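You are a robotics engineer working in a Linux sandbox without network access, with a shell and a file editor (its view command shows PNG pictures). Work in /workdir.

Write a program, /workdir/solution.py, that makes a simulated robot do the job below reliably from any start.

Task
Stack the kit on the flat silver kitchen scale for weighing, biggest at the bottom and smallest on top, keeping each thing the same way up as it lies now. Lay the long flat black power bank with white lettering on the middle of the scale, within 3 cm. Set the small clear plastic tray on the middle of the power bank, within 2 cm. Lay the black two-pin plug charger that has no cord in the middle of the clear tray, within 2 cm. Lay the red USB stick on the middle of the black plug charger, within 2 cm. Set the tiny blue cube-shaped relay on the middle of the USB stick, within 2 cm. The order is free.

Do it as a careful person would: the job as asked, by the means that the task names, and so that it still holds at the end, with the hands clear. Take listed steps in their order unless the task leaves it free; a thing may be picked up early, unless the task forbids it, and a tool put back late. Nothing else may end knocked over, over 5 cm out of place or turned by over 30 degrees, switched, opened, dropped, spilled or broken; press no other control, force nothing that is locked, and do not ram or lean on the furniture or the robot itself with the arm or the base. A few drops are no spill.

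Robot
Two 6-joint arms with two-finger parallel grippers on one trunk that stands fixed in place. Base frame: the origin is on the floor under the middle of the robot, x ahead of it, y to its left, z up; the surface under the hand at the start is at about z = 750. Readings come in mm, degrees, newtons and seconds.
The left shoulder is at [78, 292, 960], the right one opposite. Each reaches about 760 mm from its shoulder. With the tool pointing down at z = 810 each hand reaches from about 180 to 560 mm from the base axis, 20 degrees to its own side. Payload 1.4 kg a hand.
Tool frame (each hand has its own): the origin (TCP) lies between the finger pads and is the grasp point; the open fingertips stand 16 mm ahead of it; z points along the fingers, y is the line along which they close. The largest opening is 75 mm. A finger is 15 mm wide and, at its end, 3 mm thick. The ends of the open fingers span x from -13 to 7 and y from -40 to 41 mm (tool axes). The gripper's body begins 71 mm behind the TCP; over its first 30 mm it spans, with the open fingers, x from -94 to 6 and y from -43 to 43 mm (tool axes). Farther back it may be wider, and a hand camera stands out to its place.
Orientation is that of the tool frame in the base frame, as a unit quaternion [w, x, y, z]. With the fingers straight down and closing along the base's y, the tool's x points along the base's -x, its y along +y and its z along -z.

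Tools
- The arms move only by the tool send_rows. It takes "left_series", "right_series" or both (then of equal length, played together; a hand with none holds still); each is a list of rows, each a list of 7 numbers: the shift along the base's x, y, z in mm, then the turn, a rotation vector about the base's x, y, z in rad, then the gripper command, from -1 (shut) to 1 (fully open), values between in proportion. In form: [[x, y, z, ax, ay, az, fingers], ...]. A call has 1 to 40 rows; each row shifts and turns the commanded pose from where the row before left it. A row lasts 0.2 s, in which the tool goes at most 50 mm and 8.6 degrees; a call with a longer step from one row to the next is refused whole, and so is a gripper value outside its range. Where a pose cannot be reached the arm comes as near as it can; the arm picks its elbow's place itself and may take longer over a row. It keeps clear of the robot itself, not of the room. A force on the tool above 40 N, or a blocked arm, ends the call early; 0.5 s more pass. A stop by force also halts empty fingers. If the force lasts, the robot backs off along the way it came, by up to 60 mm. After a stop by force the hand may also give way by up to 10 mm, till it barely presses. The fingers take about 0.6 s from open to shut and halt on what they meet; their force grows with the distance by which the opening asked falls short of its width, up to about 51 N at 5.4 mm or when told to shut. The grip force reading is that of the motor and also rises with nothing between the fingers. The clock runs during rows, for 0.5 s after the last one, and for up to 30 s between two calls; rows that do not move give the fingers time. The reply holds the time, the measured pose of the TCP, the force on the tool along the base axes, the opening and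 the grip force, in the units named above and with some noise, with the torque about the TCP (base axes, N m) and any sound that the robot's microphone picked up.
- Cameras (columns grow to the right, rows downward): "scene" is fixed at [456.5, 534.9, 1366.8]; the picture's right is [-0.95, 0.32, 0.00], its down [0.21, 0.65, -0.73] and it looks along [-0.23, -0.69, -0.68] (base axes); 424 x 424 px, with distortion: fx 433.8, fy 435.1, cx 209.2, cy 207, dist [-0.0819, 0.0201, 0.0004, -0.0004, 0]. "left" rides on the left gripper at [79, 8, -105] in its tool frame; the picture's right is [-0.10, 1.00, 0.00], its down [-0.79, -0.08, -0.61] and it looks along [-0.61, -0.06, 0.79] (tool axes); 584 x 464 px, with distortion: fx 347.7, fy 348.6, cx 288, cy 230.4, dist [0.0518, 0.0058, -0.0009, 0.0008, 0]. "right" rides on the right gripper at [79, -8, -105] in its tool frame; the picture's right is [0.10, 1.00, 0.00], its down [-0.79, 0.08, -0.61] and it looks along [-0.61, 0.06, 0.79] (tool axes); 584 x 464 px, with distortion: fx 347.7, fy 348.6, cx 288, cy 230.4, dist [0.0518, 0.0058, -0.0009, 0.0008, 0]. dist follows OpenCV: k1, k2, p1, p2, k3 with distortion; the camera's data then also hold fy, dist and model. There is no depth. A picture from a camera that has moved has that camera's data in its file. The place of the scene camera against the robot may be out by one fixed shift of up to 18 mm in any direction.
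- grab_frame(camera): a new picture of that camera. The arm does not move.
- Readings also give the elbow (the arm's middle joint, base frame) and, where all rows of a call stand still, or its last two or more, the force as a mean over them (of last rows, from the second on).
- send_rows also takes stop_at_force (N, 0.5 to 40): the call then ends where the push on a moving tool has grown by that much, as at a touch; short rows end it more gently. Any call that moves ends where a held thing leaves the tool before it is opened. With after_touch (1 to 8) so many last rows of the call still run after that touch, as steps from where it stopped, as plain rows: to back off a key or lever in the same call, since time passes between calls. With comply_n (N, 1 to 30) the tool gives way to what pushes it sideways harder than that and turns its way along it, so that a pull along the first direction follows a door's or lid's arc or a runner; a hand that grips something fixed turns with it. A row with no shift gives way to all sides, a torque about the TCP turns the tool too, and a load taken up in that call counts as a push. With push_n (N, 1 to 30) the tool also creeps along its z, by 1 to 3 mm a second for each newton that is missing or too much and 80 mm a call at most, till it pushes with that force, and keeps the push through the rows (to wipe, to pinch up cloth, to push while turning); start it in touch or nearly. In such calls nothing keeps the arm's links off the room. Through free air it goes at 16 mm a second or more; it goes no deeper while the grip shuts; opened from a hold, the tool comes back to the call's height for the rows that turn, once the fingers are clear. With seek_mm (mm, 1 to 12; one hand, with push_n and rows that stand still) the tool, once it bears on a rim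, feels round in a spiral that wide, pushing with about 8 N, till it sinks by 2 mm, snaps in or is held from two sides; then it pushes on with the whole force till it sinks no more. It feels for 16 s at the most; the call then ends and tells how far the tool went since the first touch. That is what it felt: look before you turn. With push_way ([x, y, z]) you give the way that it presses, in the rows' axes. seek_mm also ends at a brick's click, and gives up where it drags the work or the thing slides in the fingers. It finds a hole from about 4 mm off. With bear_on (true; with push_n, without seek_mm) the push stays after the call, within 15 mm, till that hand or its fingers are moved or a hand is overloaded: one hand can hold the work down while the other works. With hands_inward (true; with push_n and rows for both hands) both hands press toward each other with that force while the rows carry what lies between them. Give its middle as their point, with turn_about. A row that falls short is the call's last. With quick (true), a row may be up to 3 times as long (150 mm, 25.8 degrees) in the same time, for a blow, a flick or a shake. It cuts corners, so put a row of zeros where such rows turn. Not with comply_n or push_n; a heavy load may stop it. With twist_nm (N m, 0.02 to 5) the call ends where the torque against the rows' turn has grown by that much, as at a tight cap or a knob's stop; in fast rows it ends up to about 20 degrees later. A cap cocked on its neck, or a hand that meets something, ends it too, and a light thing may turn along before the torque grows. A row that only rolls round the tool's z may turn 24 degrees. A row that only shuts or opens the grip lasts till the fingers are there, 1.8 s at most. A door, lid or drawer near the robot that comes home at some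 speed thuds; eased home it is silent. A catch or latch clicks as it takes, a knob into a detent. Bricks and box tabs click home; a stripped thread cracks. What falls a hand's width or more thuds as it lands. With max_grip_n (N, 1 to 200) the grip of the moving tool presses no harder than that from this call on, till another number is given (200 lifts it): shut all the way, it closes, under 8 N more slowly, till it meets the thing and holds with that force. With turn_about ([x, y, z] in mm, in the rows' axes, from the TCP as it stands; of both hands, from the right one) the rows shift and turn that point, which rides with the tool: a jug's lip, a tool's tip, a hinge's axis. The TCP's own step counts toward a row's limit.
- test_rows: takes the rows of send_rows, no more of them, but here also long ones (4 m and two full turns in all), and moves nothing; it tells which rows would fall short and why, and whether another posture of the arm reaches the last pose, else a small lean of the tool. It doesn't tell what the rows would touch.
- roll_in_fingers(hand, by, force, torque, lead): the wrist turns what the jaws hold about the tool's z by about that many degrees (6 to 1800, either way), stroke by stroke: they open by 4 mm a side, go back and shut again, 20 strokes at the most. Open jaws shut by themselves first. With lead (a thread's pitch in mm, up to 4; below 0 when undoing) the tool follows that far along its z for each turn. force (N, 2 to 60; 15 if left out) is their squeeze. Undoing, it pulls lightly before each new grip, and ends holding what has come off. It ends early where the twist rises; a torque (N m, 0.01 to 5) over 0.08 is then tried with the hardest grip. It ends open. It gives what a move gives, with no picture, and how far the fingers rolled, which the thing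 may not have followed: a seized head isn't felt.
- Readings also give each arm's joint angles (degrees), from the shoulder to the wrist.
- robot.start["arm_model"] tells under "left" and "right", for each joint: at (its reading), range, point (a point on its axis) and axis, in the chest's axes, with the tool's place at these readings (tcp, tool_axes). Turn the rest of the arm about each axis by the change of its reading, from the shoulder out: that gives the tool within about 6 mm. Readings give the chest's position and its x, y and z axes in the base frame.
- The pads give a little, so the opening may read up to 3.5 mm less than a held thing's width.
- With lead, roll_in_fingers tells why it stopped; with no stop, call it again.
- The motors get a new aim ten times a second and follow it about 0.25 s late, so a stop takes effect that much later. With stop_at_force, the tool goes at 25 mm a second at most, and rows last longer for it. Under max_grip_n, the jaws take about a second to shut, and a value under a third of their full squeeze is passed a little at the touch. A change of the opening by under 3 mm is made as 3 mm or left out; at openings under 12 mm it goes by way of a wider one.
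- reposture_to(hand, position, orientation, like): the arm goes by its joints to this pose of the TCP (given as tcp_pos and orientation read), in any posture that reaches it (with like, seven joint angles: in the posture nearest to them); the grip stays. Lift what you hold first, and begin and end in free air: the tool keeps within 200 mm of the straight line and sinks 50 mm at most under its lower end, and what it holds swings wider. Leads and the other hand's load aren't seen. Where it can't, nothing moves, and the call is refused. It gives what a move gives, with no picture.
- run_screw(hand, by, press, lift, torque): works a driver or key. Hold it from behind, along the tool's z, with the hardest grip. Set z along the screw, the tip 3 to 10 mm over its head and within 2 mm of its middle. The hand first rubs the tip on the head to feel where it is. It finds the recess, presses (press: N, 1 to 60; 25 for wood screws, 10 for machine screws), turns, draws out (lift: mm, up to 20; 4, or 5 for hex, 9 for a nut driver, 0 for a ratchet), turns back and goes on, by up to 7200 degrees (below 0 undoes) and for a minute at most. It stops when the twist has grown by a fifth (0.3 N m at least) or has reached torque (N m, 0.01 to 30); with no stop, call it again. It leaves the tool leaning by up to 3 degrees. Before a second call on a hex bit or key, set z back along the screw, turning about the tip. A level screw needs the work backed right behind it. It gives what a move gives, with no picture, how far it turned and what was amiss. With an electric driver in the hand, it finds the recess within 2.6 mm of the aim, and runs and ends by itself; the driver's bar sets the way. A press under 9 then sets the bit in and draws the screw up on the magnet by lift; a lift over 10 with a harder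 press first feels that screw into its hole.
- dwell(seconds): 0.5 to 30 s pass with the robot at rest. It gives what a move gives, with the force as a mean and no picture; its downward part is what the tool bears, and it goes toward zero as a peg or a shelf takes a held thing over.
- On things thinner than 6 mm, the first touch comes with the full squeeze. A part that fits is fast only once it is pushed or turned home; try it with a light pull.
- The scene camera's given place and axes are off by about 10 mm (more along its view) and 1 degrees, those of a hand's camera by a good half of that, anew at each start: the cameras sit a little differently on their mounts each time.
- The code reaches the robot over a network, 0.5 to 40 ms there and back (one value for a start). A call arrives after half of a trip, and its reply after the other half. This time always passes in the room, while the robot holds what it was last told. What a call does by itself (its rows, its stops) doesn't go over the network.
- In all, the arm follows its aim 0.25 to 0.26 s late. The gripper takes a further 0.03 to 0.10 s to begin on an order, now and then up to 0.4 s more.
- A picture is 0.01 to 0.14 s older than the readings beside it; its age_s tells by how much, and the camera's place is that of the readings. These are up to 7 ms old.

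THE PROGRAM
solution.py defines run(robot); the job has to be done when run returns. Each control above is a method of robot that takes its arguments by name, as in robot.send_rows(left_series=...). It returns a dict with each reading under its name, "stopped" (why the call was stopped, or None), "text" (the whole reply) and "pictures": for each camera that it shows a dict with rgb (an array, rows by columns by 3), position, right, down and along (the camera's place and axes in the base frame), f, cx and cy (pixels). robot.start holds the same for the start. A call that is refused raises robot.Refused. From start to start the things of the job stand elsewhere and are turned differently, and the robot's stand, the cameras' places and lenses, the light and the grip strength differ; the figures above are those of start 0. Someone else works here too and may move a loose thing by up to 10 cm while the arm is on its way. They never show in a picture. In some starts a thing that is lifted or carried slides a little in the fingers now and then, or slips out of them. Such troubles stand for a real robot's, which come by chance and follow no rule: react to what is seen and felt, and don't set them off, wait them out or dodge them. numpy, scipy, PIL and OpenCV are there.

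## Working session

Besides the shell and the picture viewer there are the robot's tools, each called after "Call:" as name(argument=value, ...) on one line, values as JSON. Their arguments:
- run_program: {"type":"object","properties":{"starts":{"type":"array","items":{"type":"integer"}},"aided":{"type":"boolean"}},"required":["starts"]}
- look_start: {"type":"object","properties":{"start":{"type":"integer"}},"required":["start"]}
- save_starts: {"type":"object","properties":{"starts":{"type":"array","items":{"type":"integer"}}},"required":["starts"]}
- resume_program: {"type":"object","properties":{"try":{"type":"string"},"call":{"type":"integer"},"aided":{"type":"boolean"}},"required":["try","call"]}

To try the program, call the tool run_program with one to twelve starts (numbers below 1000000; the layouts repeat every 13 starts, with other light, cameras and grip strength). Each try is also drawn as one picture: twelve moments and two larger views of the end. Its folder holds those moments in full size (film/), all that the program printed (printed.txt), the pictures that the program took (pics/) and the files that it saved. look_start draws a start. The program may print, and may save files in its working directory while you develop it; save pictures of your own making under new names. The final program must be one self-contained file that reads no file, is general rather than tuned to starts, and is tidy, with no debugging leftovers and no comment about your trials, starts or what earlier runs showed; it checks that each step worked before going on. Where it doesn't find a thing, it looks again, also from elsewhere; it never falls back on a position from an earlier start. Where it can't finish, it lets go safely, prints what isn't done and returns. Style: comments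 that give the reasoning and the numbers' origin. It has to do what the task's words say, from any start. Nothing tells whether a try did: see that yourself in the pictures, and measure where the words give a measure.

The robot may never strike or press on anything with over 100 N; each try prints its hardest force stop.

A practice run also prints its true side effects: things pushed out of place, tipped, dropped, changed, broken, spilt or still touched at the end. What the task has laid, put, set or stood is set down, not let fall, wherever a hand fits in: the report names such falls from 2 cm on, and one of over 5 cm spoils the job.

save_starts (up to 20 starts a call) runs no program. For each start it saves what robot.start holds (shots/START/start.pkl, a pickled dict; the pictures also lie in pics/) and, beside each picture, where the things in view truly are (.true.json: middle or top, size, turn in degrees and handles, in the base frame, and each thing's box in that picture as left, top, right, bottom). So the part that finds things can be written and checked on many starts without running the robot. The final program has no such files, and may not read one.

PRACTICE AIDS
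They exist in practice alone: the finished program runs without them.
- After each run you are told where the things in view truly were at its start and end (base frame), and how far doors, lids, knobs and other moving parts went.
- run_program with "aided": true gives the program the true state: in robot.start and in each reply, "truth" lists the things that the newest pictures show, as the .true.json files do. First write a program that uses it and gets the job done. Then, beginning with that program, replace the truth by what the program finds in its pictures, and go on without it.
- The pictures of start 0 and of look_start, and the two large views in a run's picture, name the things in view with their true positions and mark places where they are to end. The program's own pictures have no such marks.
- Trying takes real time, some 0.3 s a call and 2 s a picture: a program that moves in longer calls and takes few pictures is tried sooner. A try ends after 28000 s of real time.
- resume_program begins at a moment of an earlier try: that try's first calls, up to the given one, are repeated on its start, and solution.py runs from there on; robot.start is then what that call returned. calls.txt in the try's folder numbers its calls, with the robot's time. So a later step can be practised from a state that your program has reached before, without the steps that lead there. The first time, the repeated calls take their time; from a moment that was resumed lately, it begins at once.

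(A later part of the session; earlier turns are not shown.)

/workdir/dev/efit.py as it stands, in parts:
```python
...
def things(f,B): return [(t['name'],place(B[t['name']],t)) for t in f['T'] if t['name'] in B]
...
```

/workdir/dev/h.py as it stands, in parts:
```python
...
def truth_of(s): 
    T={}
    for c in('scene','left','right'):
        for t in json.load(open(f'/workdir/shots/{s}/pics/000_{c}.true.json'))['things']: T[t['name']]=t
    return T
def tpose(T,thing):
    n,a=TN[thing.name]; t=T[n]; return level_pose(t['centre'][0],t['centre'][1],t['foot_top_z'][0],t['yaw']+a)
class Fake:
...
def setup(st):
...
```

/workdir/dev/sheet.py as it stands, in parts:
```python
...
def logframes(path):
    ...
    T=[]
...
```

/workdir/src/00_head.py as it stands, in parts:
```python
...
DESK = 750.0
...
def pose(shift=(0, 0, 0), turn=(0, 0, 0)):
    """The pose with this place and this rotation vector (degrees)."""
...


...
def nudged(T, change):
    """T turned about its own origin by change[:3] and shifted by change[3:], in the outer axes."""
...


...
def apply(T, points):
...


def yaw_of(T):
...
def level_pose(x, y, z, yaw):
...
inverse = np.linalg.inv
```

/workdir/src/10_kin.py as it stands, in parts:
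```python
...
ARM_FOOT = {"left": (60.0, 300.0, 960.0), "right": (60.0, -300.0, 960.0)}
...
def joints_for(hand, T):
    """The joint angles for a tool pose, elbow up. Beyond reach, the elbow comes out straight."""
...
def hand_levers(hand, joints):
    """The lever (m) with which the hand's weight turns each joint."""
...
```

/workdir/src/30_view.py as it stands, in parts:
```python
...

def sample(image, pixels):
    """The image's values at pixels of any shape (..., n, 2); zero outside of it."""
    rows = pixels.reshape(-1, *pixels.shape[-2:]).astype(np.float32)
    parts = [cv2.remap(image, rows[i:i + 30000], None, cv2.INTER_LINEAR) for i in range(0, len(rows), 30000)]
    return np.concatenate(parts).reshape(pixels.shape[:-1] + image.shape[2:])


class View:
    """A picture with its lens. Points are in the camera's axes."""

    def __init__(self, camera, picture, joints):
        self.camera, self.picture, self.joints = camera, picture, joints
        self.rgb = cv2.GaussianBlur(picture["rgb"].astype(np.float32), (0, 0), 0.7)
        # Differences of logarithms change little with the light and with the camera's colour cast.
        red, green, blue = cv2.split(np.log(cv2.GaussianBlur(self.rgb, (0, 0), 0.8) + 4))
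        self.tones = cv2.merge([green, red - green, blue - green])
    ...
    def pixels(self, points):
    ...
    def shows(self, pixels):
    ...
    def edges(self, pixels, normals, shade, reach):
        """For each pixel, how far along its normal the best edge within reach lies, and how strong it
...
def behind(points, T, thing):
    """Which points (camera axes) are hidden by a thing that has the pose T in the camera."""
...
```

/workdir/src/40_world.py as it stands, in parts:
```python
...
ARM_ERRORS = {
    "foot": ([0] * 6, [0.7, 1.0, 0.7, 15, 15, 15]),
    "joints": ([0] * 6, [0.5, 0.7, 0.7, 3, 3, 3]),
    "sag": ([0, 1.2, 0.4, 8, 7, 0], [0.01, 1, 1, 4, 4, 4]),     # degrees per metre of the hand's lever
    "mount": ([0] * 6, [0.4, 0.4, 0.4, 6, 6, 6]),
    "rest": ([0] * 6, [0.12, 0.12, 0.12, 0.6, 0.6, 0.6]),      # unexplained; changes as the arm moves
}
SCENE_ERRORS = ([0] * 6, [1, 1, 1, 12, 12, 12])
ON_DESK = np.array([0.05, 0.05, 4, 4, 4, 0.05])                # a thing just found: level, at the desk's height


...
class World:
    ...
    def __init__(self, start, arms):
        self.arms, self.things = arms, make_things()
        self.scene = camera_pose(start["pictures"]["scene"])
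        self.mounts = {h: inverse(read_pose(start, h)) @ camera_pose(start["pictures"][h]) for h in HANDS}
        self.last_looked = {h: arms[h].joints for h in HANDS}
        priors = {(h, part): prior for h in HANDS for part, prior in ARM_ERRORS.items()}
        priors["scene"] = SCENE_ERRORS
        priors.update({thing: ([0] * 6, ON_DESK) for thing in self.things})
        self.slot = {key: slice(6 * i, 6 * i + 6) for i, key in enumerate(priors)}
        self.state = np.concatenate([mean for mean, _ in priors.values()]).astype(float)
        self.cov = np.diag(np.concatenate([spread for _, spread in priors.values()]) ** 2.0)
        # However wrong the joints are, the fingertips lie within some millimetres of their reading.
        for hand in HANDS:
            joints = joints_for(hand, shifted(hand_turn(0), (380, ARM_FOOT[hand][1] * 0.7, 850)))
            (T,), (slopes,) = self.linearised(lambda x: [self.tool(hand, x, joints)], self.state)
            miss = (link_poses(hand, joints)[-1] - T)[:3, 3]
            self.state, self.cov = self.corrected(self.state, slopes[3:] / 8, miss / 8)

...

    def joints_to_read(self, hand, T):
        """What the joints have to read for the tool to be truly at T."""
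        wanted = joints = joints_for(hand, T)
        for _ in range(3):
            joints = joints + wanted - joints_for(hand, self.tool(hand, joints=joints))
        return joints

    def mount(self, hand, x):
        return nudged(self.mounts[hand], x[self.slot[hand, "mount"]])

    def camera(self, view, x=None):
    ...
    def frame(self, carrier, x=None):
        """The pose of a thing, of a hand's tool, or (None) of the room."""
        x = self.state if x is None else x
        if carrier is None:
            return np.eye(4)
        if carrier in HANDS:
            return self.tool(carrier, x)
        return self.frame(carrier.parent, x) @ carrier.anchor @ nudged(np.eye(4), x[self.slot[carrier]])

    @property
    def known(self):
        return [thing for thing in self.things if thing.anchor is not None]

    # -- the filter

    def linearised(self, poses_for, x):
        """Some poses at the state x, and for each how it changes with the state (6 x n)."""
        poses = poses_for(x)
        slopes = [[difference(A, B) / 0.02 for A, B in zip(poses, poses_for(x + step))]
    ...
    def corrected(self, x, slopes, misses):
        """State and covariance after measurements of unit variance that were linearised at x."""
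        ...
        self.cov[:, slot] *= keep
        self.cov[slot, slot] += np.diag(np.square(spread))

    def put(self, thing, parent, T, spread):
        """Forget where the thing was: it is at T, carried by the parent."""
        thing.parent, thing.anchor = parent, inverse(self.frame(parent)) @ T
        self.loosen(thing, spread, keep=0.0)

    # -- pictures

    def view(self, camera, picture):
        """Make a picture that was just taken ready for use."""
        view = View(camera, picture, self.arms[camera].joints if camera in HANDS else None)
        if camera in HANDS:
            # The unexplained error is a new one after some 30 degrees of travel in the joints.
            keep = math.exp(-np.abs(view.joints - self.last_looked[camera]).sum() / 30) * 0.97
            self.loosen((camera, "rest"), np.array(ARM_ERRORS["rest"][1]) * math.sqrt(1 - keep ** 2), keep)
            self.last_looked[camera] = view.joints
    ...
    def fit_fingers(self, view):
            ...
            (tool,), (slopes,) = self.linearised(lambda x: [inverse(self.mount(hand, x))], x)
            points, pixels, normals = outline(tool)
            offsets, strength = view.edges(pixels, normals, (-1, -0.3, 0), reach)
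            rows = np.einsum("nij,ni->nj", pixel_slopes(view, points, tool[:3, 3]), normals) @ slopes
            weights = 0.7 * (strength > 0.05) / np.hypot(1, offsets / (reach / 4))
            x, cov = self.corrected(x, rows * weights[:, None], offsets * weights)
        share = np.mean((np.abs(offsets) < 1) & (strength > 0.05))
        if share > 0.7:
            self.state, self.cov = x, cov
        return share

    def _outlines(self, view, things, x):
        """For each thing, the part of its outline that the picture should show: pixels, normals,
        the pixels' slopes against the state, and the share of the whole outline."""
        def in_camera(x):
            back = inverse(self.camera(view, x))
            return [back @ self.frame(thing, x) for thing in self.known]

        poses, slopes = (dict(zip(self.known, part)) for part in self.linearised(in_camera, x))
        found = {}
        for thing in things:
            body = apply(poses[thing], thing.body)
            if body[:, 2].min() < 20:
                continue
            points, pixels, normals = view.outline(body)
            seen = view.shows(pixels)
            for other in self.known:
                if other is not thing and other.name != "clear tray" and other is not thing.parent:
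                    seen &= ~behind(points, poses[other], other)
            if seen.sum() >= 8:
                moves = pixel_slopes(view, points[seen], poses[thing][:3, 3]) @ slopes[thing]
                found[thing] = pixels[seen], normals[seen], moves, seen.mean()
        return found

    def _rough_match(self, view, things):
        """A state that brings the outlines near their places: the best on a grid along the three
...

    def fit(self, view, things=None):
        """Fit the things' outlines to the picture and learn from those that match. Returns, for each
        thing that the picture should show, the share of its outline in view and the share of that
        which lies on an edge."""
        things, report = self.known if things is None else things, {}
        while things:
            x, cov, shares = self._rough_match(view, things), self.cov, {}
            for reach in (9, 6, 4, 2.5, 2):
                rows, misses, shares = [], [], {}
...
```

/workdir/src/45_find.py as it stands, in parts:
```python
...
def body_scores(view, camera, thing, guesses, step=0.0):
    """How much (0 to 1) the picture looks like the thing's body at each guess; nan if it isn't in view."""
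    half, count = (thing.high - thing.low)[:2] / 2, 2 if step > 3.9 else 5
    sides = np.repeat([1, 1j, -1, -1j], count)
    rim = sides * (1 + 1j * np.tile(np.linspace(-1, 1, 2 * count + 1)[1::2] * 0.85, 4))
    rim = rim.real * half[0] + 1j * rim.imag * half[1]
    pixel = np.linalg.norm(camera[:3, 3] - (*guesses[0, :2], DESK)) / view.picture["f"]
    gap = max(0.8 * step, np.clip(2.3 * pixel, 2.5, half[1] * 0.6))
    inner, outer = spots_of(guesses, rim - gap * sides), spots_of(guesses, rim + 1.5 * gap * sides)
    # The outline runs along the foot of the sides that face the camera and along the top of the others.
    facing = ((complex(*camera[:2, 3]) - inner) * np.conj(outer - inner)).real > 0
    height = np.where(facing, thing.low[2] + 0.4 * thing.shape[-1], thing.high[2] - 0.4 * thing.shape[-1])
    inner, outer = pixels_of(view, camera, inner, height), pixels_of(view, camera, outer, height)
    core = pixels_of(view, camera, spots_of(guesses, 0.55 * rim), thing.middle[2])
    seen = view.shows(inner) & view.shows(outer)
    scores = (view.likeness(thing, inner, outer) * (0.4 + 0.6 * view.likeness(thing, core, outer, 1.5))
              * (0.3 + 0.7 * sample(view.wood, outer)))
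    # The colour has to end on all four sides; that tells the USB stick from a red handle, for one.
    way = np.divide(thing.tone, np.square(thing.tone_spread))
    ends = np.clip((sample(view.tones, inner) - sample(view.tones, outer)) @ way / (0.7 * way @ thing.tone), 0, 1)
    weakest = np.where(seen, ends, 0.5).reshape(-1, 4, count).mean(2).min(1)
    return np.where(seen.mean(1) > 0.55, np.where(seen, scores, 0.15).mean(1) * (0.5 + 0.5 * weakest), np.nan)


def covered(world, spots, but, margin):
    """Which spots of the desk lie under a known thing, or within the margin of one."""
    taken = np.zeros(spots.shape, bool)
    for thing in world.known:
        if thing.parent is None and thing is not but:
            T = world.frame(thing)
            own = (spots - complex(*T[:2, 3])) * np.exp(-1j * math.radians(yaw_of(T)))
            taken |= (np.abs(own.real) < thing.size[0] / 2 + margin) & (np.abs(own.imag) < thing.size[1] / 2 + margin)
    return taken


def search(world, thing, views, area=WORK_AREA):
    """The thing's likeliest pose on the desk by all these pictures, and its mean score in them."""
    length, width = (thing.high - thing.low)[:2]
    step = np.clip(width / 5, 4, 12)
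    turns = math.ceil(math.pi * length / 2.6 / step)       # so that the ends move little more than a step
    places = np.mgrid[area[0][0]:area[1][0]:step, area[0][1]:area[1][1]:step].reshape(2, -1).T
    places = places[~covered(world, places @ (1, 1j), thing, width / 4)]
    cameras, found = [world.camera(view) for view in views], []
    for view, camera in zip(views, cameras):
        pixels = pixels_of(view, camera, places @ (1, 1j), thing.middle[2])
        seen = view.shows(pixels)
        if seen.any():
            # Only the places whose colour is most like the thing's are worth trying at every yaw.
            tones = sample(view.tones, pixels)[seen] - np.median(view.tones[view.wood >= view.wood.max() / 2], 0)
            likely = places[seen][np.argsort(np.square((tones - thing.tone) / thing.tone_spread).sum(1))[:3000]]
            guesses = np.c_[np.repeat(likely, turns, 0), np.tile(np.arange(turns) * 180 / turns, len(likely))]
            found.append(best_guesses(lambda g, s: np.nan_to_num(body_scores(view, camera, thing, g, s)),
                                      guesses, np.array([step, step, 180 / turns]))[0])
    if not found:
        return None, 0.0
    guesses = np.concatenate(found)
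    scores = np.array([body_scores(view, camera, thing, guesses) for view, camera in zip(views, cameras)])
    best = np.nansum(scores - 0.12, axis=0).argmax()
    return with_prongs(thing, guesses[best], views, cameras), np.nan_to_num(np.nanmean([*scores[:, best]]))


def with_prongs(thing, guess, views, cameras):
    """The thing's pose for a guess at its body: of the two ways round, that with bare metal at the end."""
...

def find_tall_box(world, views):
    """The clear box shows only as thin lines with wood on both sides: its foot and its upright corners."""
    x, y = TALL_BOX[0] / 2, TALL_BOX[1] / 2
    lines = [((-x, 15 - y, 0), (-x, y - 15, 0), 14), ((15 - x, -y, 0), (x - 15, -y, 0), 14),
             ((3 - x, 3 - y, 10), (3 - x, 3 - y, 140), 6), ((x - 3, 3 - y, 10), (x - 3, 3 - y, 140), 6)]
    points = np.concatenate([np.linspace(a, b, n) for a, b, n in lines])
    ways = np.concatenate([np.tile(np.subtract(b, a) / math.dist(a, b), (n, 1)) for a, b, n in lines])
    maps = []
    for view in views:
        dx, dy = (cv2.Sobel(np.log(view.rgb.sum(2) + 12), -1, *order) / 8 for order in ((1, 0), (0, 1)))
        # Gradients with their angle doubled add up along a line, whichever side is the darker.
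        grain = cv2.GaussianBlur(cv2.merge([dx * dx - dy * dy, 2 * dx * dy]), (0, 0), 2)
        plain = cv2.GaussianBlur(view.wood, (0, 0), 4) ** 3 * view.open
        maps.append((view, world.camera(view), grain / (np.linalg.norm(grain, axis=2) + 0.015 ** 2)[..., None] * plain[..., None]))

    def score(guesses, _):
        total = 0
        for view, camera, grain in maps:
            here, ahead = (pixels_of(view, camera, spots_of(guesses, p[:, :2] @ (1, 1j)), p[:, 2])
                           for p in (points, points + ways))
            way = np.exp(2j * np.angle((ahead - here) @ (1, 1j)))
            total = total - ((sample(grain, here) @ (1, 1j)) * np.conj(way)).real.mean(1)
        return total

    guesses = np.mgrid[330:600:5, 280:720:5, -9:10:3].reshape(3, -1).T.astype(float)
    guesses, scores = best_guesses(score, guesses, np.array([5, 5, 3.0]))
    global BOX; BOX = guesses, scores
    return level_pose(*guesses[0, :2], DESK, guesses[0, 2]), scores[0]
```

```bash
cd /workdir && python - <<'EOF'
s=open('/workdir/src/30_view.py').read()
a=s.index('def sample('); b=s.index('class View')
s=s[:a]+'''def sample(image, pixels):
    """The image's values at pixels of any shape (..., 2); zero outside of it."""
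    count = pixels.size // 2
    sheet = np.zeros((count // 256 + 1, 256, 2), np.float32)    # remap wants the pixels laid out as a picture
    sheet.reshape(-1, 2)[:count] = pixels.reshape(-1, 2)
    values = cv2.remap(image, sheet, None, cv2.INTER_LINEAR)
    return values.reshape(-1, *image.shape[2:])[:count].reshape(pixels.shape[:-1] + image.shape[2:])


'''+s[b:]
open('/workdir/src/30_view.py','w').write(s)
EOF
export OMP_NUM_THREADS=1; python /tmp/a.py 15 17 19 20 21 22 > /tmp/o1 2>&1 & python /tmp/a.py 23 24 25 26 29 31; wait; cat /tmp/o1
```

```text
23 ki 0.92 po 0.45 cl 0.67 pl 0.51 US 0.57 re 0.71 8
    ki 0.51 [-14   2  -1]  po 0.35 [-14   0  -2]  cl 0.53 [-13   0   0]  pl 0.38 [-14   0  11] [0.8 1.4] US 0.43 [ -14   12 -177] [1.2 1. ] re 0.57 [-14   1  -1]  11
    box [-16.  -0.] 0.4 1.01 [] 2
24 ki 0.78 po 0.63 cl 0.61 pl 0.57 US 0.47 re 0.69 6
    ki 0.56 [0 0 0]  po 0.37 [1 0 0]  cl 0.51 [1 1 0]  pl 0.38 [ 1  1 11] [1.  1.5] US 0.39 [1 2 2] [1.  1.3] re 0.63 [0 2 1]  11
    box [-2.  3.] 1.1 1.15 [] 2
25 ki 0.50 po 0.65 cl 0.54 pl 0.27 US 0.48 re 0.81 8
    ki 0.42 [-10  -2   0]  po 0.31 [-12  -4   0]  cl 0.47 [-12   0   2]  pl 0.25 [-15  -2  -3] [0.6 1.2] US 0.46 [-13  -2   2] [1.3 2.6] re 0.52 [-12   2  -2]  10
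    box [-12.   0.] 1.1 1.55 [] 2
26 ki 0.65 po 0.44 cl 0.62 pl 0.44 US 0.46 re 0.81 6
    ki 0.40 [-4 12 -1]  po 0.33 [-9 11  3]  cl 0.47 [-9 14  2]  pl 0.36 [-10  10   6] [1.2 3. ] US 0.42 [-11  10   2] [1.2 3.2] re 0.60 [-12  12   4]  9
    box [-18.  15.] 1.1 1.63 [] 1
29 ki 0.84 po 0.63 cl 0.67 pl 0.44 US 0.55 re 0.77 7
    ki 0.33 [-22   3   0]  po 0.27 [-20   3   2]  cl 0.52 [-19   4   0]  pl 0.34 [-22   4  -8] [0.8 1.5] US 0.49 [-19   6   2] [1.7 4.7] re 0.56 [-19   4  11]  10
    box [-18.   5.] 0.8 1.28 [] 2
31 ki 0.69 po 0.58 cl 0.80 pl 0.65 US 0.69 re 0.83 6
    ki 0.41 [  0 -10  -3]  po 0.39 [ 2 -8  2]  cl 0.44 [ 6 -9  0]  pl 0.41 [ 4 -8 -6] [0.8 1.9] US 0.49 [ 5 -6 -2] [0.9 3.6] re 0.55 [ 8 -8  2]  9
    box [ 8. -6.] 0.8 1.31 [] 1
15 ki 0.75 po 0.49 cl 0.71 pl 0.67 US 0.58 re 0.33 9
    ki 0.47 [-4  0  1]  po 0.25 [-4  4 -2]  cl 0.47 [-7  3  2]  pl 0.44 [-5  1  3] [1.6 2.5] US 0.50 [-7  2  2] [0.9 2.5] re 0.46 [-8  4  2]  10
    box [ -76. -295.] -0.4 1.1 [1.06] 2
17 ki 0.67 po 0.39 cl 0.62 pl 0.22! US 0.47 re 0.67 8
    ki 0.44 [2 0 0]  po 0.31 [0 0 0]  cl 0.50 [4 2 0]  pl 0.30 [ 2 -1  8] [0.7 0.8] US 0.49 [2 2 0] [1.5 3.6] re 0.60 [2 3 2]  10
    box [2. 4.] 1.1 1.56 [] 2
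19 ki 0.80 po 0.65 cl 0.53 pl 0.25! US 0.49 re 0.68 5
    ki 0.46 [-9 -3  1]  po 0.29 [-9 -4 -2]  cl 0.40 [-8 -4  2]  pl 0.35 [ -10   18 -172] [1.9 1.4] US 0.40 [-10  -2  -2] [0.3 2.5] re 0.67 [-8 -2 32]  11
    box [-11.  -2.] 2.3 1.51 [] 1
20 ki 0.71! po 0.52 cl 0.61 pl 0.41 US 0.55 re 0.77 10
    ki 0.25 [25 26  3]  po 0.26 [24 25  2]  cl 0.37 [24 28  0]  pl 0.25 [  20   46 -172] [1.5 1. ] US 0.52 [21 25  2] [0.9 1.9] re 0.44 [21 29  2]  9
    box [18. 29.] 3.4 1.14 [] 1
21 ki 0.83 po 0.61 cl 0.77 pl 0.44 US 0.68 re 0.70 5
    ki 0.49 [ 6 10 -1]  po 0.38 [5 8 2]  cl 0.49 [ 6  9 -2]  pl 0.35 [ 2 10 -8] [0.8 1.7] US 0.48 [ 5 12  2] [0.4 2.4] re 0.59 [ 6 10 -4]  10
    box [ 7. 13.] 1.5 1.68 [] 2
22 ki 0.73 po 0.72 cl 0.53 pl 0.30 US 0.40 re 0.44 6
    ki 0.37 [-27  -7  -1]  po 0.35 [-26 -10  -3]  cl 0.47 [-18 -11  -2]  pl 0.37 [-20  -7   3] [1.2 1.9] US 0.52 [-19  -5  -2] [1.  5.1] re 0.54 [-17  -8  -4]  9
    box [-10.  -7.] -0.4 1.78 [] 1
```

```bash
cd /workdir && cat > src/20_things.py <<'EOF'
# ---------------------------------------------------------------- the things

def rounded_box(half_length, half_width, low, high, corner, edge):
    """Points on a box whose upright corners and level edges are rounded with these two radii."""
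    points = []
    for middle, up in ((low + edge, -1), (high - edge, 1)):
        for rise, around, x, y in itertools.product(np.radians([0, 30, 60, 90]), np.radians(range(0, 91, 18)),
                                                    (1, -1), (1, -1)):
            radius = corner - edge + edge * math.cos(rise)
            points.append((x * (half_length - corner + radius * math.cos(around)),
                           y * (half_width - corner + radius * math.sin(around)),
                           middle + up * edge * math.sin(rise)))
    return np.array(points)


@dataclass(eq=False)
class Thing:
    """A thing's frame has its origin under the middle of its body, x along its length and z up."""
    name: str
    size: tuple             # length, width and height of the body, without pins or plug
    shape: tuple            # the rounded box that makes its outline in a picture
    shade: tuple            # weights of red, green and blue whose sum drops from inside the outline to outside
    tone: tuple             # its log brightness, redness and blueness against the wood beside it
    tone_spread: tuple
    deck: float             # the height at which it carries the next thing
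    tolerance: float = 20   # how far from the middle of its support the task lets it lie
    grip_yaws: tuple = (0, 180)   # 0 and 180 close the fingers across it, 90 and 270 along it
    tip_height: float = 2   # of the fingertips over its underside
    force: float = 15       # N, of the grip
    prong_length: float = 0
    prongs: tuple = ()      # (y, z) of a line on a pin or the plug, and y of the bare desk on either side of it
    prong_votes: float = 0  # above zero where the pictures show the prongs at its +x end
    parent: object = None   # what carries it: another thing, a hand's name, or None for the desk
    anchor: object = None   # its pose on the parent, before the filter's correction; None until it is found

    def __post_init__(self):
        self.body = rounded_box(*self.shape)
        self.low, self.high = self.body.min(0), self.body.max(0)

    def along(self, share):
        """The pose on its underside that lies this share of the prongs' length from the middle, toward them."""
        return pose((math.copysign(share * self.prong_length, self.prong_votes), 0, 0))


def make_things():
    """The scale and the kit in the order of the stack. Sizes and colours are measured in pictures."""
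    return [
        Thing("kitchen scale", (220, 170, 18), (109.3, 84.1, 11.5, 18, 19, 1),
              None, (0, -0.18, 0.2), (2, 0.12, 0.12), deck=18),
        Thing("power bank", (140, 68, 16), (69.8, 33.8, 0, 15.9, 8, 5),
              (-1, 0, 0.35), (-0.65, -0.12, 0.14), (0.5, 0.13, 0.11), deck=16, tolerance=30, force=45),
        Thing("clear tray", (85, 50, 24), (41.5, 23.6, 0, 24.4, 4, 0.4),
              (-0.6, 0, 1), (-0.18, -0.07, 0.12), (0.18, 0.06, 0.06), deck=1.5, tip_height=6, force=12),
        # The tray leaves the fingers no room beside the charger, so they take it by its ends, over the pins.
        Thing("plug charger", (43, 36, 24), (21.3, 17.7, 0, 23.5, 6, 3.4),
              (-1, 0, 0.35), (-0.7, -0.1, 0.12), (0.5, 0.13, 0.11), deck=24, grip_yaws=(90, 270), tip_height=15,
              force=25, prong_length=19, prongs=((9.7, 12, 3, 16), (-9.7, 12, -3, -16))),
        Thing("USB stick", (45, 18, 9), (22.2, 9.1, 0, 9.1, 3.9, 3.6),
              (0.4, -1, 0), (-0.25, 0.6, 0.11), (0.5, 0.28, 0.12), deck=9, tip_height=1.5,
              prong_length=13, prongs=((3, 6.8, -15, 15), (-3, 6.8, -15, 15))),
        Thing("relay", (19, 15.5, 15), (9.4, 7.7, 0, 15, 0.3, 0.3),
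              (-1, 0, 0.8), (-0.3, -0.48, 0.66), (0.55, 0.25, 0.28), deck=15, grip_yaws=(0, 90, 180, 270),
              tip_height=3, force=12),
    ]


# The tall clear box that stands on the left of the desk, with its lid: depth, width, height.
TALL_BOX = (150, 262, 212)

# A finger's outline as the hand's camera sees it, in tool axes with y counted from the pad (measured):
# root, knee, outer and inner corner of the tip, the tip's far corner, and the far edge's upper end.
FINGER = np.array([(10.3, 22.5, -53.6), (9.55, 6.66, -13.7), (8.35, 2.58, 15.1), (7.13, 0.2, 15.9),
                   (-4.34, -0.06, 14.6), (-48.3, 1.2, -38.2)])


def finger(width, side):
    return (FINGER + (0, width / 2, 0)) * (1, side, 1)


EOF
python - <<'EOF'
s=open('/workdir/src/40_world.py').read()
s=s.replace('''ON_DESK = np.array([0.05, 0.05, 4, 4, 4, 0.05])                # a thing just found: level, at the desk's height
''','')
s=s.replace("([0] * 6, ON_DESK)","([0] * 6, [1] * 6)")
s=s.replace('"foot": ([0] * 6, [0.7, 1.0, 0.7, 15, 15, 15])','"foot": ([0, -0.7, 0, 0, 0, 0], [0.6, 0.7, 0.6, 15, 15, 15])')
s=s.replace('([0, 1.2, 0.4, 8, 7, 0], [0.01, 1, 1, 4, 4, 4])','([0, 1.5, 0.4, 8, 7.5, 0], [0.01, 0.8, 0.8, 3, 3, 3])')
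a=s.index('    def joints_to_read'); b=s.index('    def mount(')
s=s[:a]+'''    def joints_to_read(self, hand, T):
        """What the joints have to read for the tool to be truly at T."""
        foot, offsets, sag, _, rest = (self.state[self.slot[hand, part]] for part in ARM_ERRORS)
        base = pose(ARM_FOOT[hand])
        joints = joints_for(hand, base @ inverse(nudged(base, foot)) @ nudged(T, -rest)) - offsets
        return joints - sag * hand_levers(hand, tuple(joints))

'''+s[b:]
s=s.replace('''    # -- pictures
''','''    def spotted(self, thing, T, view):
        """A search found the thing at T. That holds against the camera, wherever this truly is."""
        self.put(thing, None, T, (0.05, 0.05, 10, 50, 50, 0.05))
        thing.prong_votes = 0.0
        (seen,), (slopes,) = self.linearised(
            lambda x: [inverse(self.camera(view, x)) @ self.frame(thing, x)], self.state)
        across = slopes[3:5] - np.outer(seen[:2, 3] / seen[2, 3], slopes[5])
        self.state, self.cov = self.corrected(self.state, across / 2.5, np.zeros(2))

    # -- pictures
''')
s=s.replace('''                self.state, self.cov = x, cov
                break
''','''                self.state, self.cov = x, cov
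                for thing in shares:
                    self._vote_on_prongs(view, thing)
                break
''')
s=s.rstrip()+'''

    def _vote_on_prongs(self, view, thing):
        """At the end that has the pins or the plug, their lines differ from what lies on both sides."""
        if not thing.prongs or thing.parent is not None:
            return
        T = inverse(self.camera(view)) @ self.frame(thing)
        lengths = thing.size[0] / 2 + thing.prong_length * np.linspace(0.3, 0.85, 6)
        pixels = view.pixels(apply(T, [[[(end * x, y, z) for y in (middle, *sides)]
                                        for x in lengths for middle, z, *sides in thing.prongs] for end in (1, -1)]))
        tones = sample(view.tones, pixels) * (1, 3, 3)
        ridge = ((tones[:, :, 0] - tones[:, :, 1]) * (tones[:, :, 0] - tones[:, :, 2])).sum(-1)
        # Bare wood has no ridges at all, so an end that is hidden counts as a faint one.
        plus, minus = np.where(view.shows(pixels).all(2), np.sqrt(np.clip(ridge, 0, 0.25)), 0.12).mean(1)
        thing.prong_votes += (plus - minus) * 200 / T[2, 3]


'''
open('/workdir/src/40_world.py','w').write(s)

s=open('/workdir/src/45_find.py').read()
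s=s.replace("thing.middle[2]","(thing.low[2] + thing.high[2]) / 2")
s=s.replace("half, count = (thing.high - thing.low)[:2] / 2,","half, count = thing.high[:2],")
s=s.replace("length, width = (thing.high - thing.low)[:2]","length, width, _ = thing.size")
a=s.index('def covered('); b=s.index('def search(')
s=s[:a]+'''def outside_by(spots, T, size):
    """How far the spots lie outside the footprint of a box at the pose T."""
    own = (spots - complex(*T[:2, 3])) * np.exp(-1j * math.radians(yaw_of(T)))
    return np.hypot(np.maximum(np.abs(own.real) - size[0] / 2, 0), np.maximum(np.abs(own.imag) - size[1] / 2, 0))


def covered(world, spots, but, margin):
    """Which spots of the desk lie under a known thing, or within the margin of one."""
    taken = np.zeros(spots.shape, bool)
    for thing in world.known:
        if thing.parent is None and thing is not but:
            taken |= outside_by(spots, *world.bounds(thing)) <= margin
    return taken


'''+s[b:]
a=s.index('    return with_prongs('); b=s.index('def find_tall_box')
s=s[:a]+'''    nearest = np.nan_to_num(scores[:, best] / [math.dist(c[:2, 3], guesses[best, :2]) + c[2, 3] - DESK for c in cameras])
    return (level_pose(*guesses[best, :2], DESK, guesses[best, 2]),
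            scores[:, best][np.isfinite(scores[:, best])].mean(), views[nearest.argmax()])


'''+s[b:]
s=s.replace("        return None, 0.0\n","        return None, 0.0, None\n")
s=s.replace("+ 0.015 ** 2","+ 0.022 ** 2")
s=s.replace('''.T.astype(float)
''','''.T.astype(float)
    for thing in world.known:
        guesses = guesses[(np.abs(guesses[:, :2] - world.frame(thing)[:2, 3]) > (x, y)).any(1)]
''')
s=s.replace("    global BOX; BOX = guesses, scores\n","")
s+='''def bare_desk(world, views):
    """The spots that are not bare desk, by the pictures' vote; what lies under the kit counts as bare."""
    spots = (np.mgrid[230:680:5, -330:380:5].reshape(2, -1).T @ (1, 1j))
    points = np.c_[spots.real, spots.imag, np.full(len(spots), DESK)]
    votes, voters = np.zeros(len(spots)), np.zeros(len(spots))
    for view in views:
        back = inverse(world.camera(view))
        pixels = view.pixels(apply(back, points))
        seen = view.shows(pixels)
        for thing in world.known:
            seen &= ~behind(apply(back, points), back @ world.frame(thing), thing)
        votes += seen * (sample(view.wood, pixels) > 0.55)
        voters += seen
    return spots[(votes <= 0.6 * voters) & ~covered(world, spots, world.things[0], 8)]


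'''
s=s.replace("def bare_desk(","def cluttered_spots(")
open('/workdir/src/45_find.py','w').write(s)
s=open('/workdir/src/40_world.py').read()
s=s.replace('''    @property
    def known(self):''','''    def bounds(self, thing):
        """The pose and size of the box round the whole thing, with its pins or plug."""
        length, width, height = thing.size
        return self.frame(thing) @ thing.along(0.5), (length + thing.prong_length, width, height)

    @property
    def known(self):''')
open('/workdir/src/40_world.py','w').write(s)
s=open('/workdir/dev/h.py').read()
s=s.replace("t['yaw']+a)","t['yaw']+a)@pose((-thing.prong_length/2,0,0))")
open('/workdir/dev/h.py','w').write(s)
EOF
cat > /tmp/a.py <<'EOF'
exec(open('/workdir/dev/h.py').read())
def err(W,T,th,P=None):
    P=W.frame(th) if P is None else P; Q=tpose(T,th); m=180
    return np.r_[(P-Q)[:2,3],(yaw_of(P)-yaw_of(Q)+m/2)%m-m/2]
ims=[]
for s in map(int,sys.argv[1:]):
    L,F=logframes(f'/workdir/runs/006_start{s}/log.pkl'); arms,W=setup(L[0][2]); T=truth_of(s); t0=time.time(); V=[]
    for f in F:
        for t in f['truth']: T.setdefault(t['name'],t)
    o=[]; votes={}
    for f in F:
        for a in arms.values(): a.reply=f['read']
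        v=W.view(f['cam'],f['p']); V.append(v)
        if f['cam']=='scene':
            for th in W.things:
                P,sc,_=search(W,th,[v])
                if sc>.27: W.spotted(th,P,v)
        r=W.fit(v); o.append(f['cam'][0]+':'+' '.join('%s%d'%(t.name[:2],b*10) for t,(a,b) in r.items() if b<.6))
        for th in W.known[3:5]: votes.setdefault(th.name[:2],[]).append(round(th.prong_votes*np.sign(W.frame(th)[:2,0]@tpose(T,th)[:2,0])*10))
    t1=time.time(); print(s,*o,votes); o=[]
    for th in W.things:
        P,sc,v=search(W,th,V)
        if th.anchor is None: W.spotted(th,P,v); W.fit(v,[th])
        o.append('%s %.2f %s'%(th.name[:2],sc,np.round(err(W,T,th)).astype(int)))
    B,sc=find_tall_box(W,V[:5])
    print('   ',*o,'box',np.round(B[:2,3]-T['wide clear box']['centre'][:2]),round(yaw_of(B),1),round(sc,2))
    c=cluttered_spots(W,V); im=np.full((142,90,3),255,np.uint8); im[((c.imag+330)/5).astype(int),((c.real-230)/5).astype(int)]=0; ims.append(im)
sheet(ims,6,f'/workdir/view/c{sys.argv[1]}.png',190,284)
EOF
export OMP_NUM_THREADS=1; python /tmp/a.py 15 17 19 20 21 22 > /tmp/o1 2>&1 & python /tmp/a.py 23 24 25 26 29 31; wait; cat /tmp/o1; python -c "
import cv2,numpy as np
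cv2.imwrite('/workdir/view/s.png',np.vstack([cv2.imread('/workdir/view/c15.png'),cv2.imread('/workdir/view/c23.png')]))"
```

```text
23 s:pl5 l:cl5 pl2 l:cl5 pl3 l:cl3 l:pl2 r: r:cl3 r: r: {'pl': [0, 0, 0, 0, 0, 0, 0, 0, 0], 'US': [0, 0, 2, 4, 4, 4, 4, 4, 4]}
    ki 0.51 [-8  1  0] po 0.36 [-7  1  0] cl 0.53 [-6  1 -1] pl 0.39 [ -8   2 -34] US 0.43 [-7  2  0] re 0.59 [-7  2  1] box [-6.  6.] -1.1 0.92
24 s: l:US5 l: l:cl5 l: r: r:cl5 r: r: {'pl': [1, 1, 3, 6, 7, 7, 9, 11, 11], 'US': [1, 1, 1, 1, 3, 3, 3, 3, 3]}
    ki 0.57 [-4 -2 -1] po 0.37 [-1 -2  0] cl 0.51 [ 1 -1  0] pl 0.38 [ 0 -1  0] US 0.38 [2 1 0] re 0.63 [1 0 0] box [1. 2.] 0.8 1.09
25 s: l:re4 l:po5 cl2 re3 l:US0 l:re3 r: r: r: r: {'US': [1, 1, 2, 2, 2, 2, 5, 7, 7], 're': [0, 0, 0, 0, 0, 0, 0, 0, 0]}
    ki 0.43 [-9 -1  0] po 0.32 [-10   1   0] cl 0.44 [-8  4  0] pl 0.25 [-10   2   1] US 0.43 [-9  5  1] re 0.29 [-9  6 90] box [-8. 34.] 0.8 0.86
26 s: l: l: l:cl5 l: r: r:cl5 r: r: {'pl': [0, 0, 3, 6, 6, 6, 8, 10, 10], 'US': [1, 3, 5, 7, 7, 7, 9, 10, 10]}
    ki 0.41 [-3  1  1] po 0.33 [-5  3  1] cl 0.47 [-6  2  0] pl 0.36 [-6  1  1] US 0.42 [-7  1  1] re 0.60 [-7  3  1] box [-11.   5.] 0.8 1.48
29 s: l: l: l:cl5 l: r: r: r: r: {'pl': [1, 3, 5, 8, 11, 11, 13, 15, 15], 'US': [1, 3, 5, 5, 7, 7, 8, 9, 9]}
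    ki 0.39 [-3 -1  1] po 0.33 [-5  1  0] cl 0.56 [-5  1  1] pl 0.40 [-6  2  0] US 0.55 [-6  2  0] re 0.57 [-5  3 -1] box [-6.  5.] 1.9 1.19
31 s: l: l: l: l: r:cl2 r: r: r: {'pl': [0, 3, 5, 8, 11, 11, 12, 13, 13], 'US': [1, 3, 6, 6, 9, 9, 11, 11, 11]}
    ki 0.41 [-1  0 -1] po 0.39 [-1  2  0] cl 0.44 [0 1 0] pl 0.41 [-1  3  0] US 0.49 [-1  3  0] re 0.55 [1 3 5] box [-1.  5.] 1.5 1.19
15 s: l:po4 cl4 pl1 l:pl4 l:pl3 l:pl3 r: r:pl2 r:pl4 r: {'pl': [0, 0, 0, 0, 0, 0, 0, 0, 0], 'US': [0, 2, 5, 5, 7, 7, 9, 10, 10]}
    ki 0.47 [-4  0  0] po 0.27 [-3  2  0] cl 0.46 [-4  3  0] pl 0.44 [ -3  -2 -70] US 0.50 [-5  2  0] re 0.46 [-5  1  3] box [-4.  2.] 2.3 0.95
17 s: l:re2 l:re5 l:cl3 l: r: r: r: r: {'US': [1, 3, 5, 5, 7, 7, 8, 10, 10], 're': [0, 0, 0, 0, 0, 0, 0, 0, 0]}
    ki 0.44 [ 4 -1  0] po 0.31 [3 1 0] cl 0.50 [2 0 0] pl 0.27 [ 0 -1  0] US 0.49 [0 2 0] re 0.60 [  0   3 -80] box [-1.  3.] 1.5 1.41
19 s: l: l: l: l: r: r: r:cl5 r: {'US': [1, 3, 5, 5, 7, 7, 9, 9, 9], 're': [0, 0, 0, 0, 0, 0, 0, 0, 0]}
    ki 0.46 [-5  2  1] po 0.28 [-6  3  0] cl 0.41 [-7  3  1] pl 0.35 [-6  4  1] US 0.40 [-9  4  0] re 0.67 [ -7   3 -87] box [-10.   6.] 2.3 1.44
20 s: l:cl5 pl5 re4 l:re4 l: l: r: r: r: r: {'pl': [0, 2, 4, 6, 7, 7, 9, 10, 10], 'US': [0, 3, 3, 3, 6, 6, 6, 6, 6]}
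    ki 0.34 [3 1 0] po 0.42 [1 5 0] cl 0.55 [2 6 1] pl 0.35 [1 6 1] US 0.54 [0 6 0] re 0.54 [  1   8 -82] box [-2.  8.] 3.0 1.02
21 s: l:cl3 US1 l: l: l: r: r:cl5 r:cl5 r: {'pl': [1, 1, 4, 7, 7, 7, 9, 11, 11], 'US': [1, 1, 3, 6, 6, 6, 6, 6, 6]}
    ki 0.50 [-1 -2  0] po 0.39 [-1  0  0] cl 0.50 [-1  0  0] pl 0.36 [-2 -1  0] US 0.48 [-3  0  1] re 0.58 [-2  1  0] box [-3.  5.] 1.9 1.53
22 s: l: l: l:cl4 l: r: r: r: r: {'pl': [1, 1, 3, 6, 6, 6, 8, 10, 10], 'US': [1, 4, 6, 6, 8, 8, 9, 10, 10]}
    ki 0.41 [-4  0  0] po 0.35 [-3  2  0] cl 0.47 [-1  1 -1] pl 0.35 [-2  3 -1] US 0.50 [-1  3  0] re 0.53 [-1  3 -1] box [1. 4.] 0.8 1.64
```

View /workdir/view/s.png

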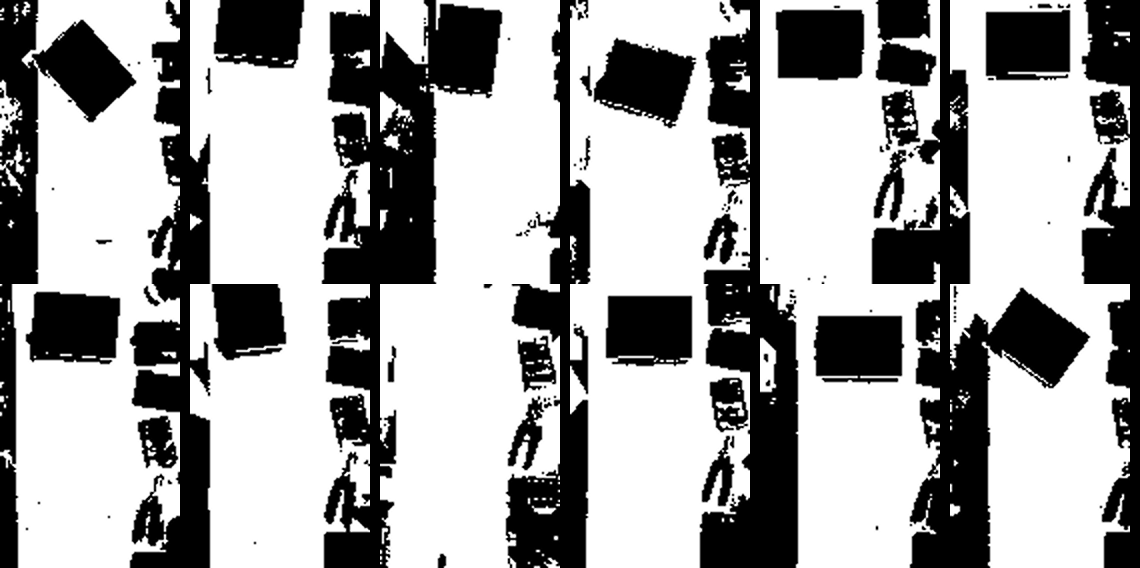

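```bash
cd /workdir && python - <<'EOF'
s=open('/workdir/src/40_world.py').read()
a=s.index('    def fit(self'); b=s.index('    def _vote_on_prongs')
s=s[:a]+'''    def _fine_match(self, view, things, x):
        """Pull the outlines onto the edges, in ever narrower windows. Returns the state, its covariance
        and, for each thing, the share of its outline in view and the share of that which lies on an edge."""
        cov, shares, reach = self.cov, {}, 14.0
        for _ in range(9):
            rows, misses, shares, widest = [], [], {}, 0
            for thing, (pixels, normals, moves, seen) in self._outlines(view, things, x).items():
                slopes = np.einsum("nij,ni->nj", moves, normals)
                window = min(reach, 2 + 3 * math.sqrt(((slopes @ self.cov) * slopes).sum(1).mean()))
                offsets, strength = view.edges(pixels, normals, thing.shade, window)
                strong = strength > 0.02
                # Errors along one outline hang together, so it counts as 25 points at the most.
                weights = min(1, 5 / math.sqrt(len(pixels))) * strong / np.hypot(0.7, offsets / (window / 2.5))
                rows.append(slopes * weights[:, None])
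                misses.append(offsets * weights)
                shares[thing] = seen, np.mean(strong * np.exp(-0.5 * (offsets / 1.2) ** 2))
                widest = max(widest, window)
            if not rows:
                break
            x, cov = self.corrected(x, np.concatenate(rows), np.concatenate(misses))
            if reach <= 2:
                break
            reach = max(2.0, 0.7 * widest)
        return x, cov, shares

    def fit(self, view, things=None):
        """Fit the things' outlines to the picture and learn from those that match. Returns the shares
        of all that the picture should show."""
        things, report = self.known if things is None else things, {}
        while things:
            x, cov, shares = self._fine_match(view, things, self._rough_match(view, things))
            report.update(shares)
            things = [thing for thing in shares if shares[thing][1] >= MATCH]
            if shares and len(things) == len(shares):
                self.state, self.cov = x, cov
                for thing in things:
                    self._vote_on_prongs(view, thing)
                break
            things = sorted(shares, key=lambda thing: shares[thing][1])[1:]
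        return report

    def adopt(self, thing, T, view):
        """Take over what a search found, if the outline bears it out. A search can't tell the yaw of a
        nearly square thing, so several are tried."""
        before, trials = (self.state.copy(), self.cov.copy(), thing.parent, thing.anchor, thing.prong_votes), []
        for yaw in range(0, 180, 30) if thing.size[0] < 1.25 * thing.size[1] else [0]:
            self.spotted(thing, T @ pose(turn=(0, 0, yaw)), view)
            x, cov, shares = self._fine_match(view, [thing], self.state)
            trials.append((shares.get(thing, (0, 0))[1], (x, cov, None, thing.anchor, 0.0)))
            self.state, self.cov = before[0].copy(), before[1].copy()
        share, after = max(trials, key=lambda trial: trial[0])
        self.state, self.cov, thing.parent, thing.anchor, thing.prong_votes = after if share >= MATCH else before
        if share >= MATCH:
            self._vote_on_prongs(view, thing)
        return share >= MATCH

'''+s[b:]
s=s.replace("            things = [thing for thing in shares if shares[thing][1] >= MATCH]\n            if shares and len(things) == len(shares):","            if all(matched >= MATCH for _, matched in shares.values()):").replace("                for thing in things:\n                    self._vote","                for thing in shares:\n                    self._vote")
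s=s.replace("        thing.prong_votes = 0.0\n        (seen","        (seen")
s=s.replace("SCENE_ERRORS = ([0] * 6, [1, 1, 1, 12, 12, 12])\n","SCENE_ERRORS = ([0] * 6, [1, 1, 1, 12, 12, 12])\nMATCH = 0.5    # the share of an outline that has to lie on edges for the thing to count as seen there\n")
open('/workdir/src/40_world.py','w').write(s)
s=open('/workdir/src/45_find.py').read()
s=s.replace('''    spots = (np.mgrid[230:680:5, -330:380:5].reshape(2, -1).T @ (1, 1j))
''','''    grid = np.mgrid[230:680:5, -330:380:5]
    spots = (grid[0] + 1j * grid[1]).ravel()
''')
s=s.replace('''    return spots[(votes <= 0.6 * voters) & ~covered(world, spots, world.things[0], 8)]
''','''    taken = (votes <= 0.6 * voters) & ~covered(world, spots, world.things[0], 8)
    # Single spots are glints or the shadows of the kit.
    taken = cv2.morphologyEx(taken.reshape(grid[0].shape).astype(np.uint8), cv2.MORPH_OPEN, np.ones((3, 3)))
    return spots[taken.ravel() > 0]
''')
open('/workdir/src/45_find.py','w').write(s)
s=open('/tmp/a.py').read()
s=s.replace("W.spotted(th,P,v)\n        r=W.fit(v)","W.adopt(th,P,v)\n        r=W.fit(v) if f['cam']!='scene' else {}")
s=s.replace("        if th.anchor is None: W.spotted(th,P,v); W.fit(v,[th])","        if th.anchor is None or th.size[0]<1.25*th.size[1]: sc*=1 if W.adopt(th,P,v) else -1")
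s=s.replace("print(s,*o,votes)","print(s,round(t1-t0),*o)").replace("th.name[:2],sc,np.round(err(W,T,th)).astype(int)))","th.name[:2],sc,np.round(err(W,T,th)).astype(int))+('v%d'%(10*th.prong_votes*np.sign(W.frame(th)[:2,0]@tpose(T,th)[:2,0])) if th.prongs else ''))")
s=s.replace("    for f in F:\n        for a in arms","    F=[F[i] for i in (0,2,3,4,1,6,7,8,5)]\n    for f in F:\n        for a in arms")
open('/tmp/a.py','w').write(s)
EOF
export OMP_NUM_THREADS=1; python /tmp/a.py 15 17 19 20 21 22 > /tmp/o1 2>&1 & python /tmp/a.py 23 24 25 26 29 31; wait; cat /tmp/o1
```

```text
23 10 s: l: l:cl4 l: l:cl5 r:cl3 r: r: r:
    ki 0.51 [-10   1   0] po 0.36 [-8  2  0] cl 0.52 [-8  2  1] pl 0.38 [-7  3  0]v3 US 0.44 [-8  2  0]v4 re 0.59 [-8  3 -1] box [-6.  4.] 0.8 0.92
24 7 s: l: l:cl5 l: l:cl5 r:cl5 r: r: r:
    ki 0.58 [-4 -3  0] po 0.37 [-3 -1  0] cl 0.51 [-2 -1  0] pl 0.38 [-3  0  0]v2 US 0.39 [-3  0  0]v2 re 0.64 [-3  0  1] box [-4.  2.] 1.1 1.04
25 7 s: l:cl2 l: l: l:re4 r: r: r: r:
    ki 0.42 [-5 -2 -1] po 0.31 [-5  1  0] cl 0.47 [-3  2 -1] pl 0.25 [-6  1  2]v0 US 0.47 [-4  2  0]v6 re 0.54 [-2  4  0] box [1. 3.] 0.8 1.34
26 8 s: l: l:cl5 l: l: r:cl5 r: r: r:
    ki 0.40 [-3  0  1] po 0.34 [-5  2  1] cl 0.49 [-6  1  1] pl 0.38 [-6  1 -1]v2 US 0.43 [-7  0  1]v10 re 0.61 [-7  2  1] box [-11.   4.] 0.8 1.5
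29 9 s: l: l: l: l: r: r: r: r:
    ki 0.39 [-2 -1  1] po 0.33 [-4  1  0] cl 0.57 [-5  2  1] pl 0.40 [-5  1  0]v2 US 0.55 [-6  1  0]v9 re 0.57 [-6  2 -4] box [-8.  4.] 2.3 1.19
31 9 s: l: l: l: l: r: r: r: r:cl4
    ki 0.41 [-2  0 -1] po 0.38 [-2  2  0] cl 0.44 [0 1 0] pl 0.42 [-2  2  0]v2 US 0.51 [-1  3  0]v11 re 0.56 [ 0  2 -2] box [-2.  5.] 1.5 1.19
15 8 s: l: l:cl5 l: l: r: r: r: r:
    ki 0.47 [-7  1  0] po 0.27 [-6  1 -1] cl 0.47 [-4  3  0] pl 0.45 [-6  3  0]v1 US 0.51 [-6  4  0]v9 re 0.46 [-4  5  0] box [-3.  4.] 1.9 0.96
17 8 s: l:po4 l:cl4 l: l: r:US5 r: r: r:
    ki 0.45 [ 4 -2  0] po 0.33 [ 3 -1  0] cl 0.49 [2 1 0] pl 0.30 [1 0 0]v3 US 0.50 [1 3 0]v9 re 0.60 [ 1  3 -3] box [0. 5.] 1.5 1.43
19 6 s: l: l: l: l: r: r: r: r:
    ki 0.45 [-6  1  0] po 0.28 [-6  3  0] cl 0.40 [-6  2  1] pl 0.35 [-6  3  0]v2 US 0.40 [-8  3  0]v8 re 0.67 [-5  5 -1] box [-9.  5.] 2.3 1.44
20 9 s: l: l: l: l:cl5 r: r: r: r:
    ki 0.33 [2 1 0] po 0.40 [1 5 0] cl 0.54 [2 5 1] pl 0.36 [1 5 1]v2 US 0.54 [0 6 0]v5 re 0.55 [ 1  6 -2] box [-1.  8.] 3.0 1.02
21 11 s: l:ki4 po3 US1 l: l: l: r: r: r: r:
    ki 0.50 [-1 -1  0] po 0.40 [-1 -1  0] cl 0.49 [-1  0  0] pl 0.36 [-2 -1  0]v2 US 0.49 [-2  0  0]v4 re 0.60 [-2  1  0] box [-2.  3.] 0.4 1.57
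22 9 s: l: l:cl4 l: l: r: r: r: r:
    ki 0.39 [-3  1  0] po 0.35 [-2  3  0] cl 0.47 [ 0  1 -1] pl 0.37 [-1  3 -1]v2 US 0.52 [-1  3  0]v10 re 0.53 [ 0  3 -1] box [2. 5.] 0.8 1.63
```

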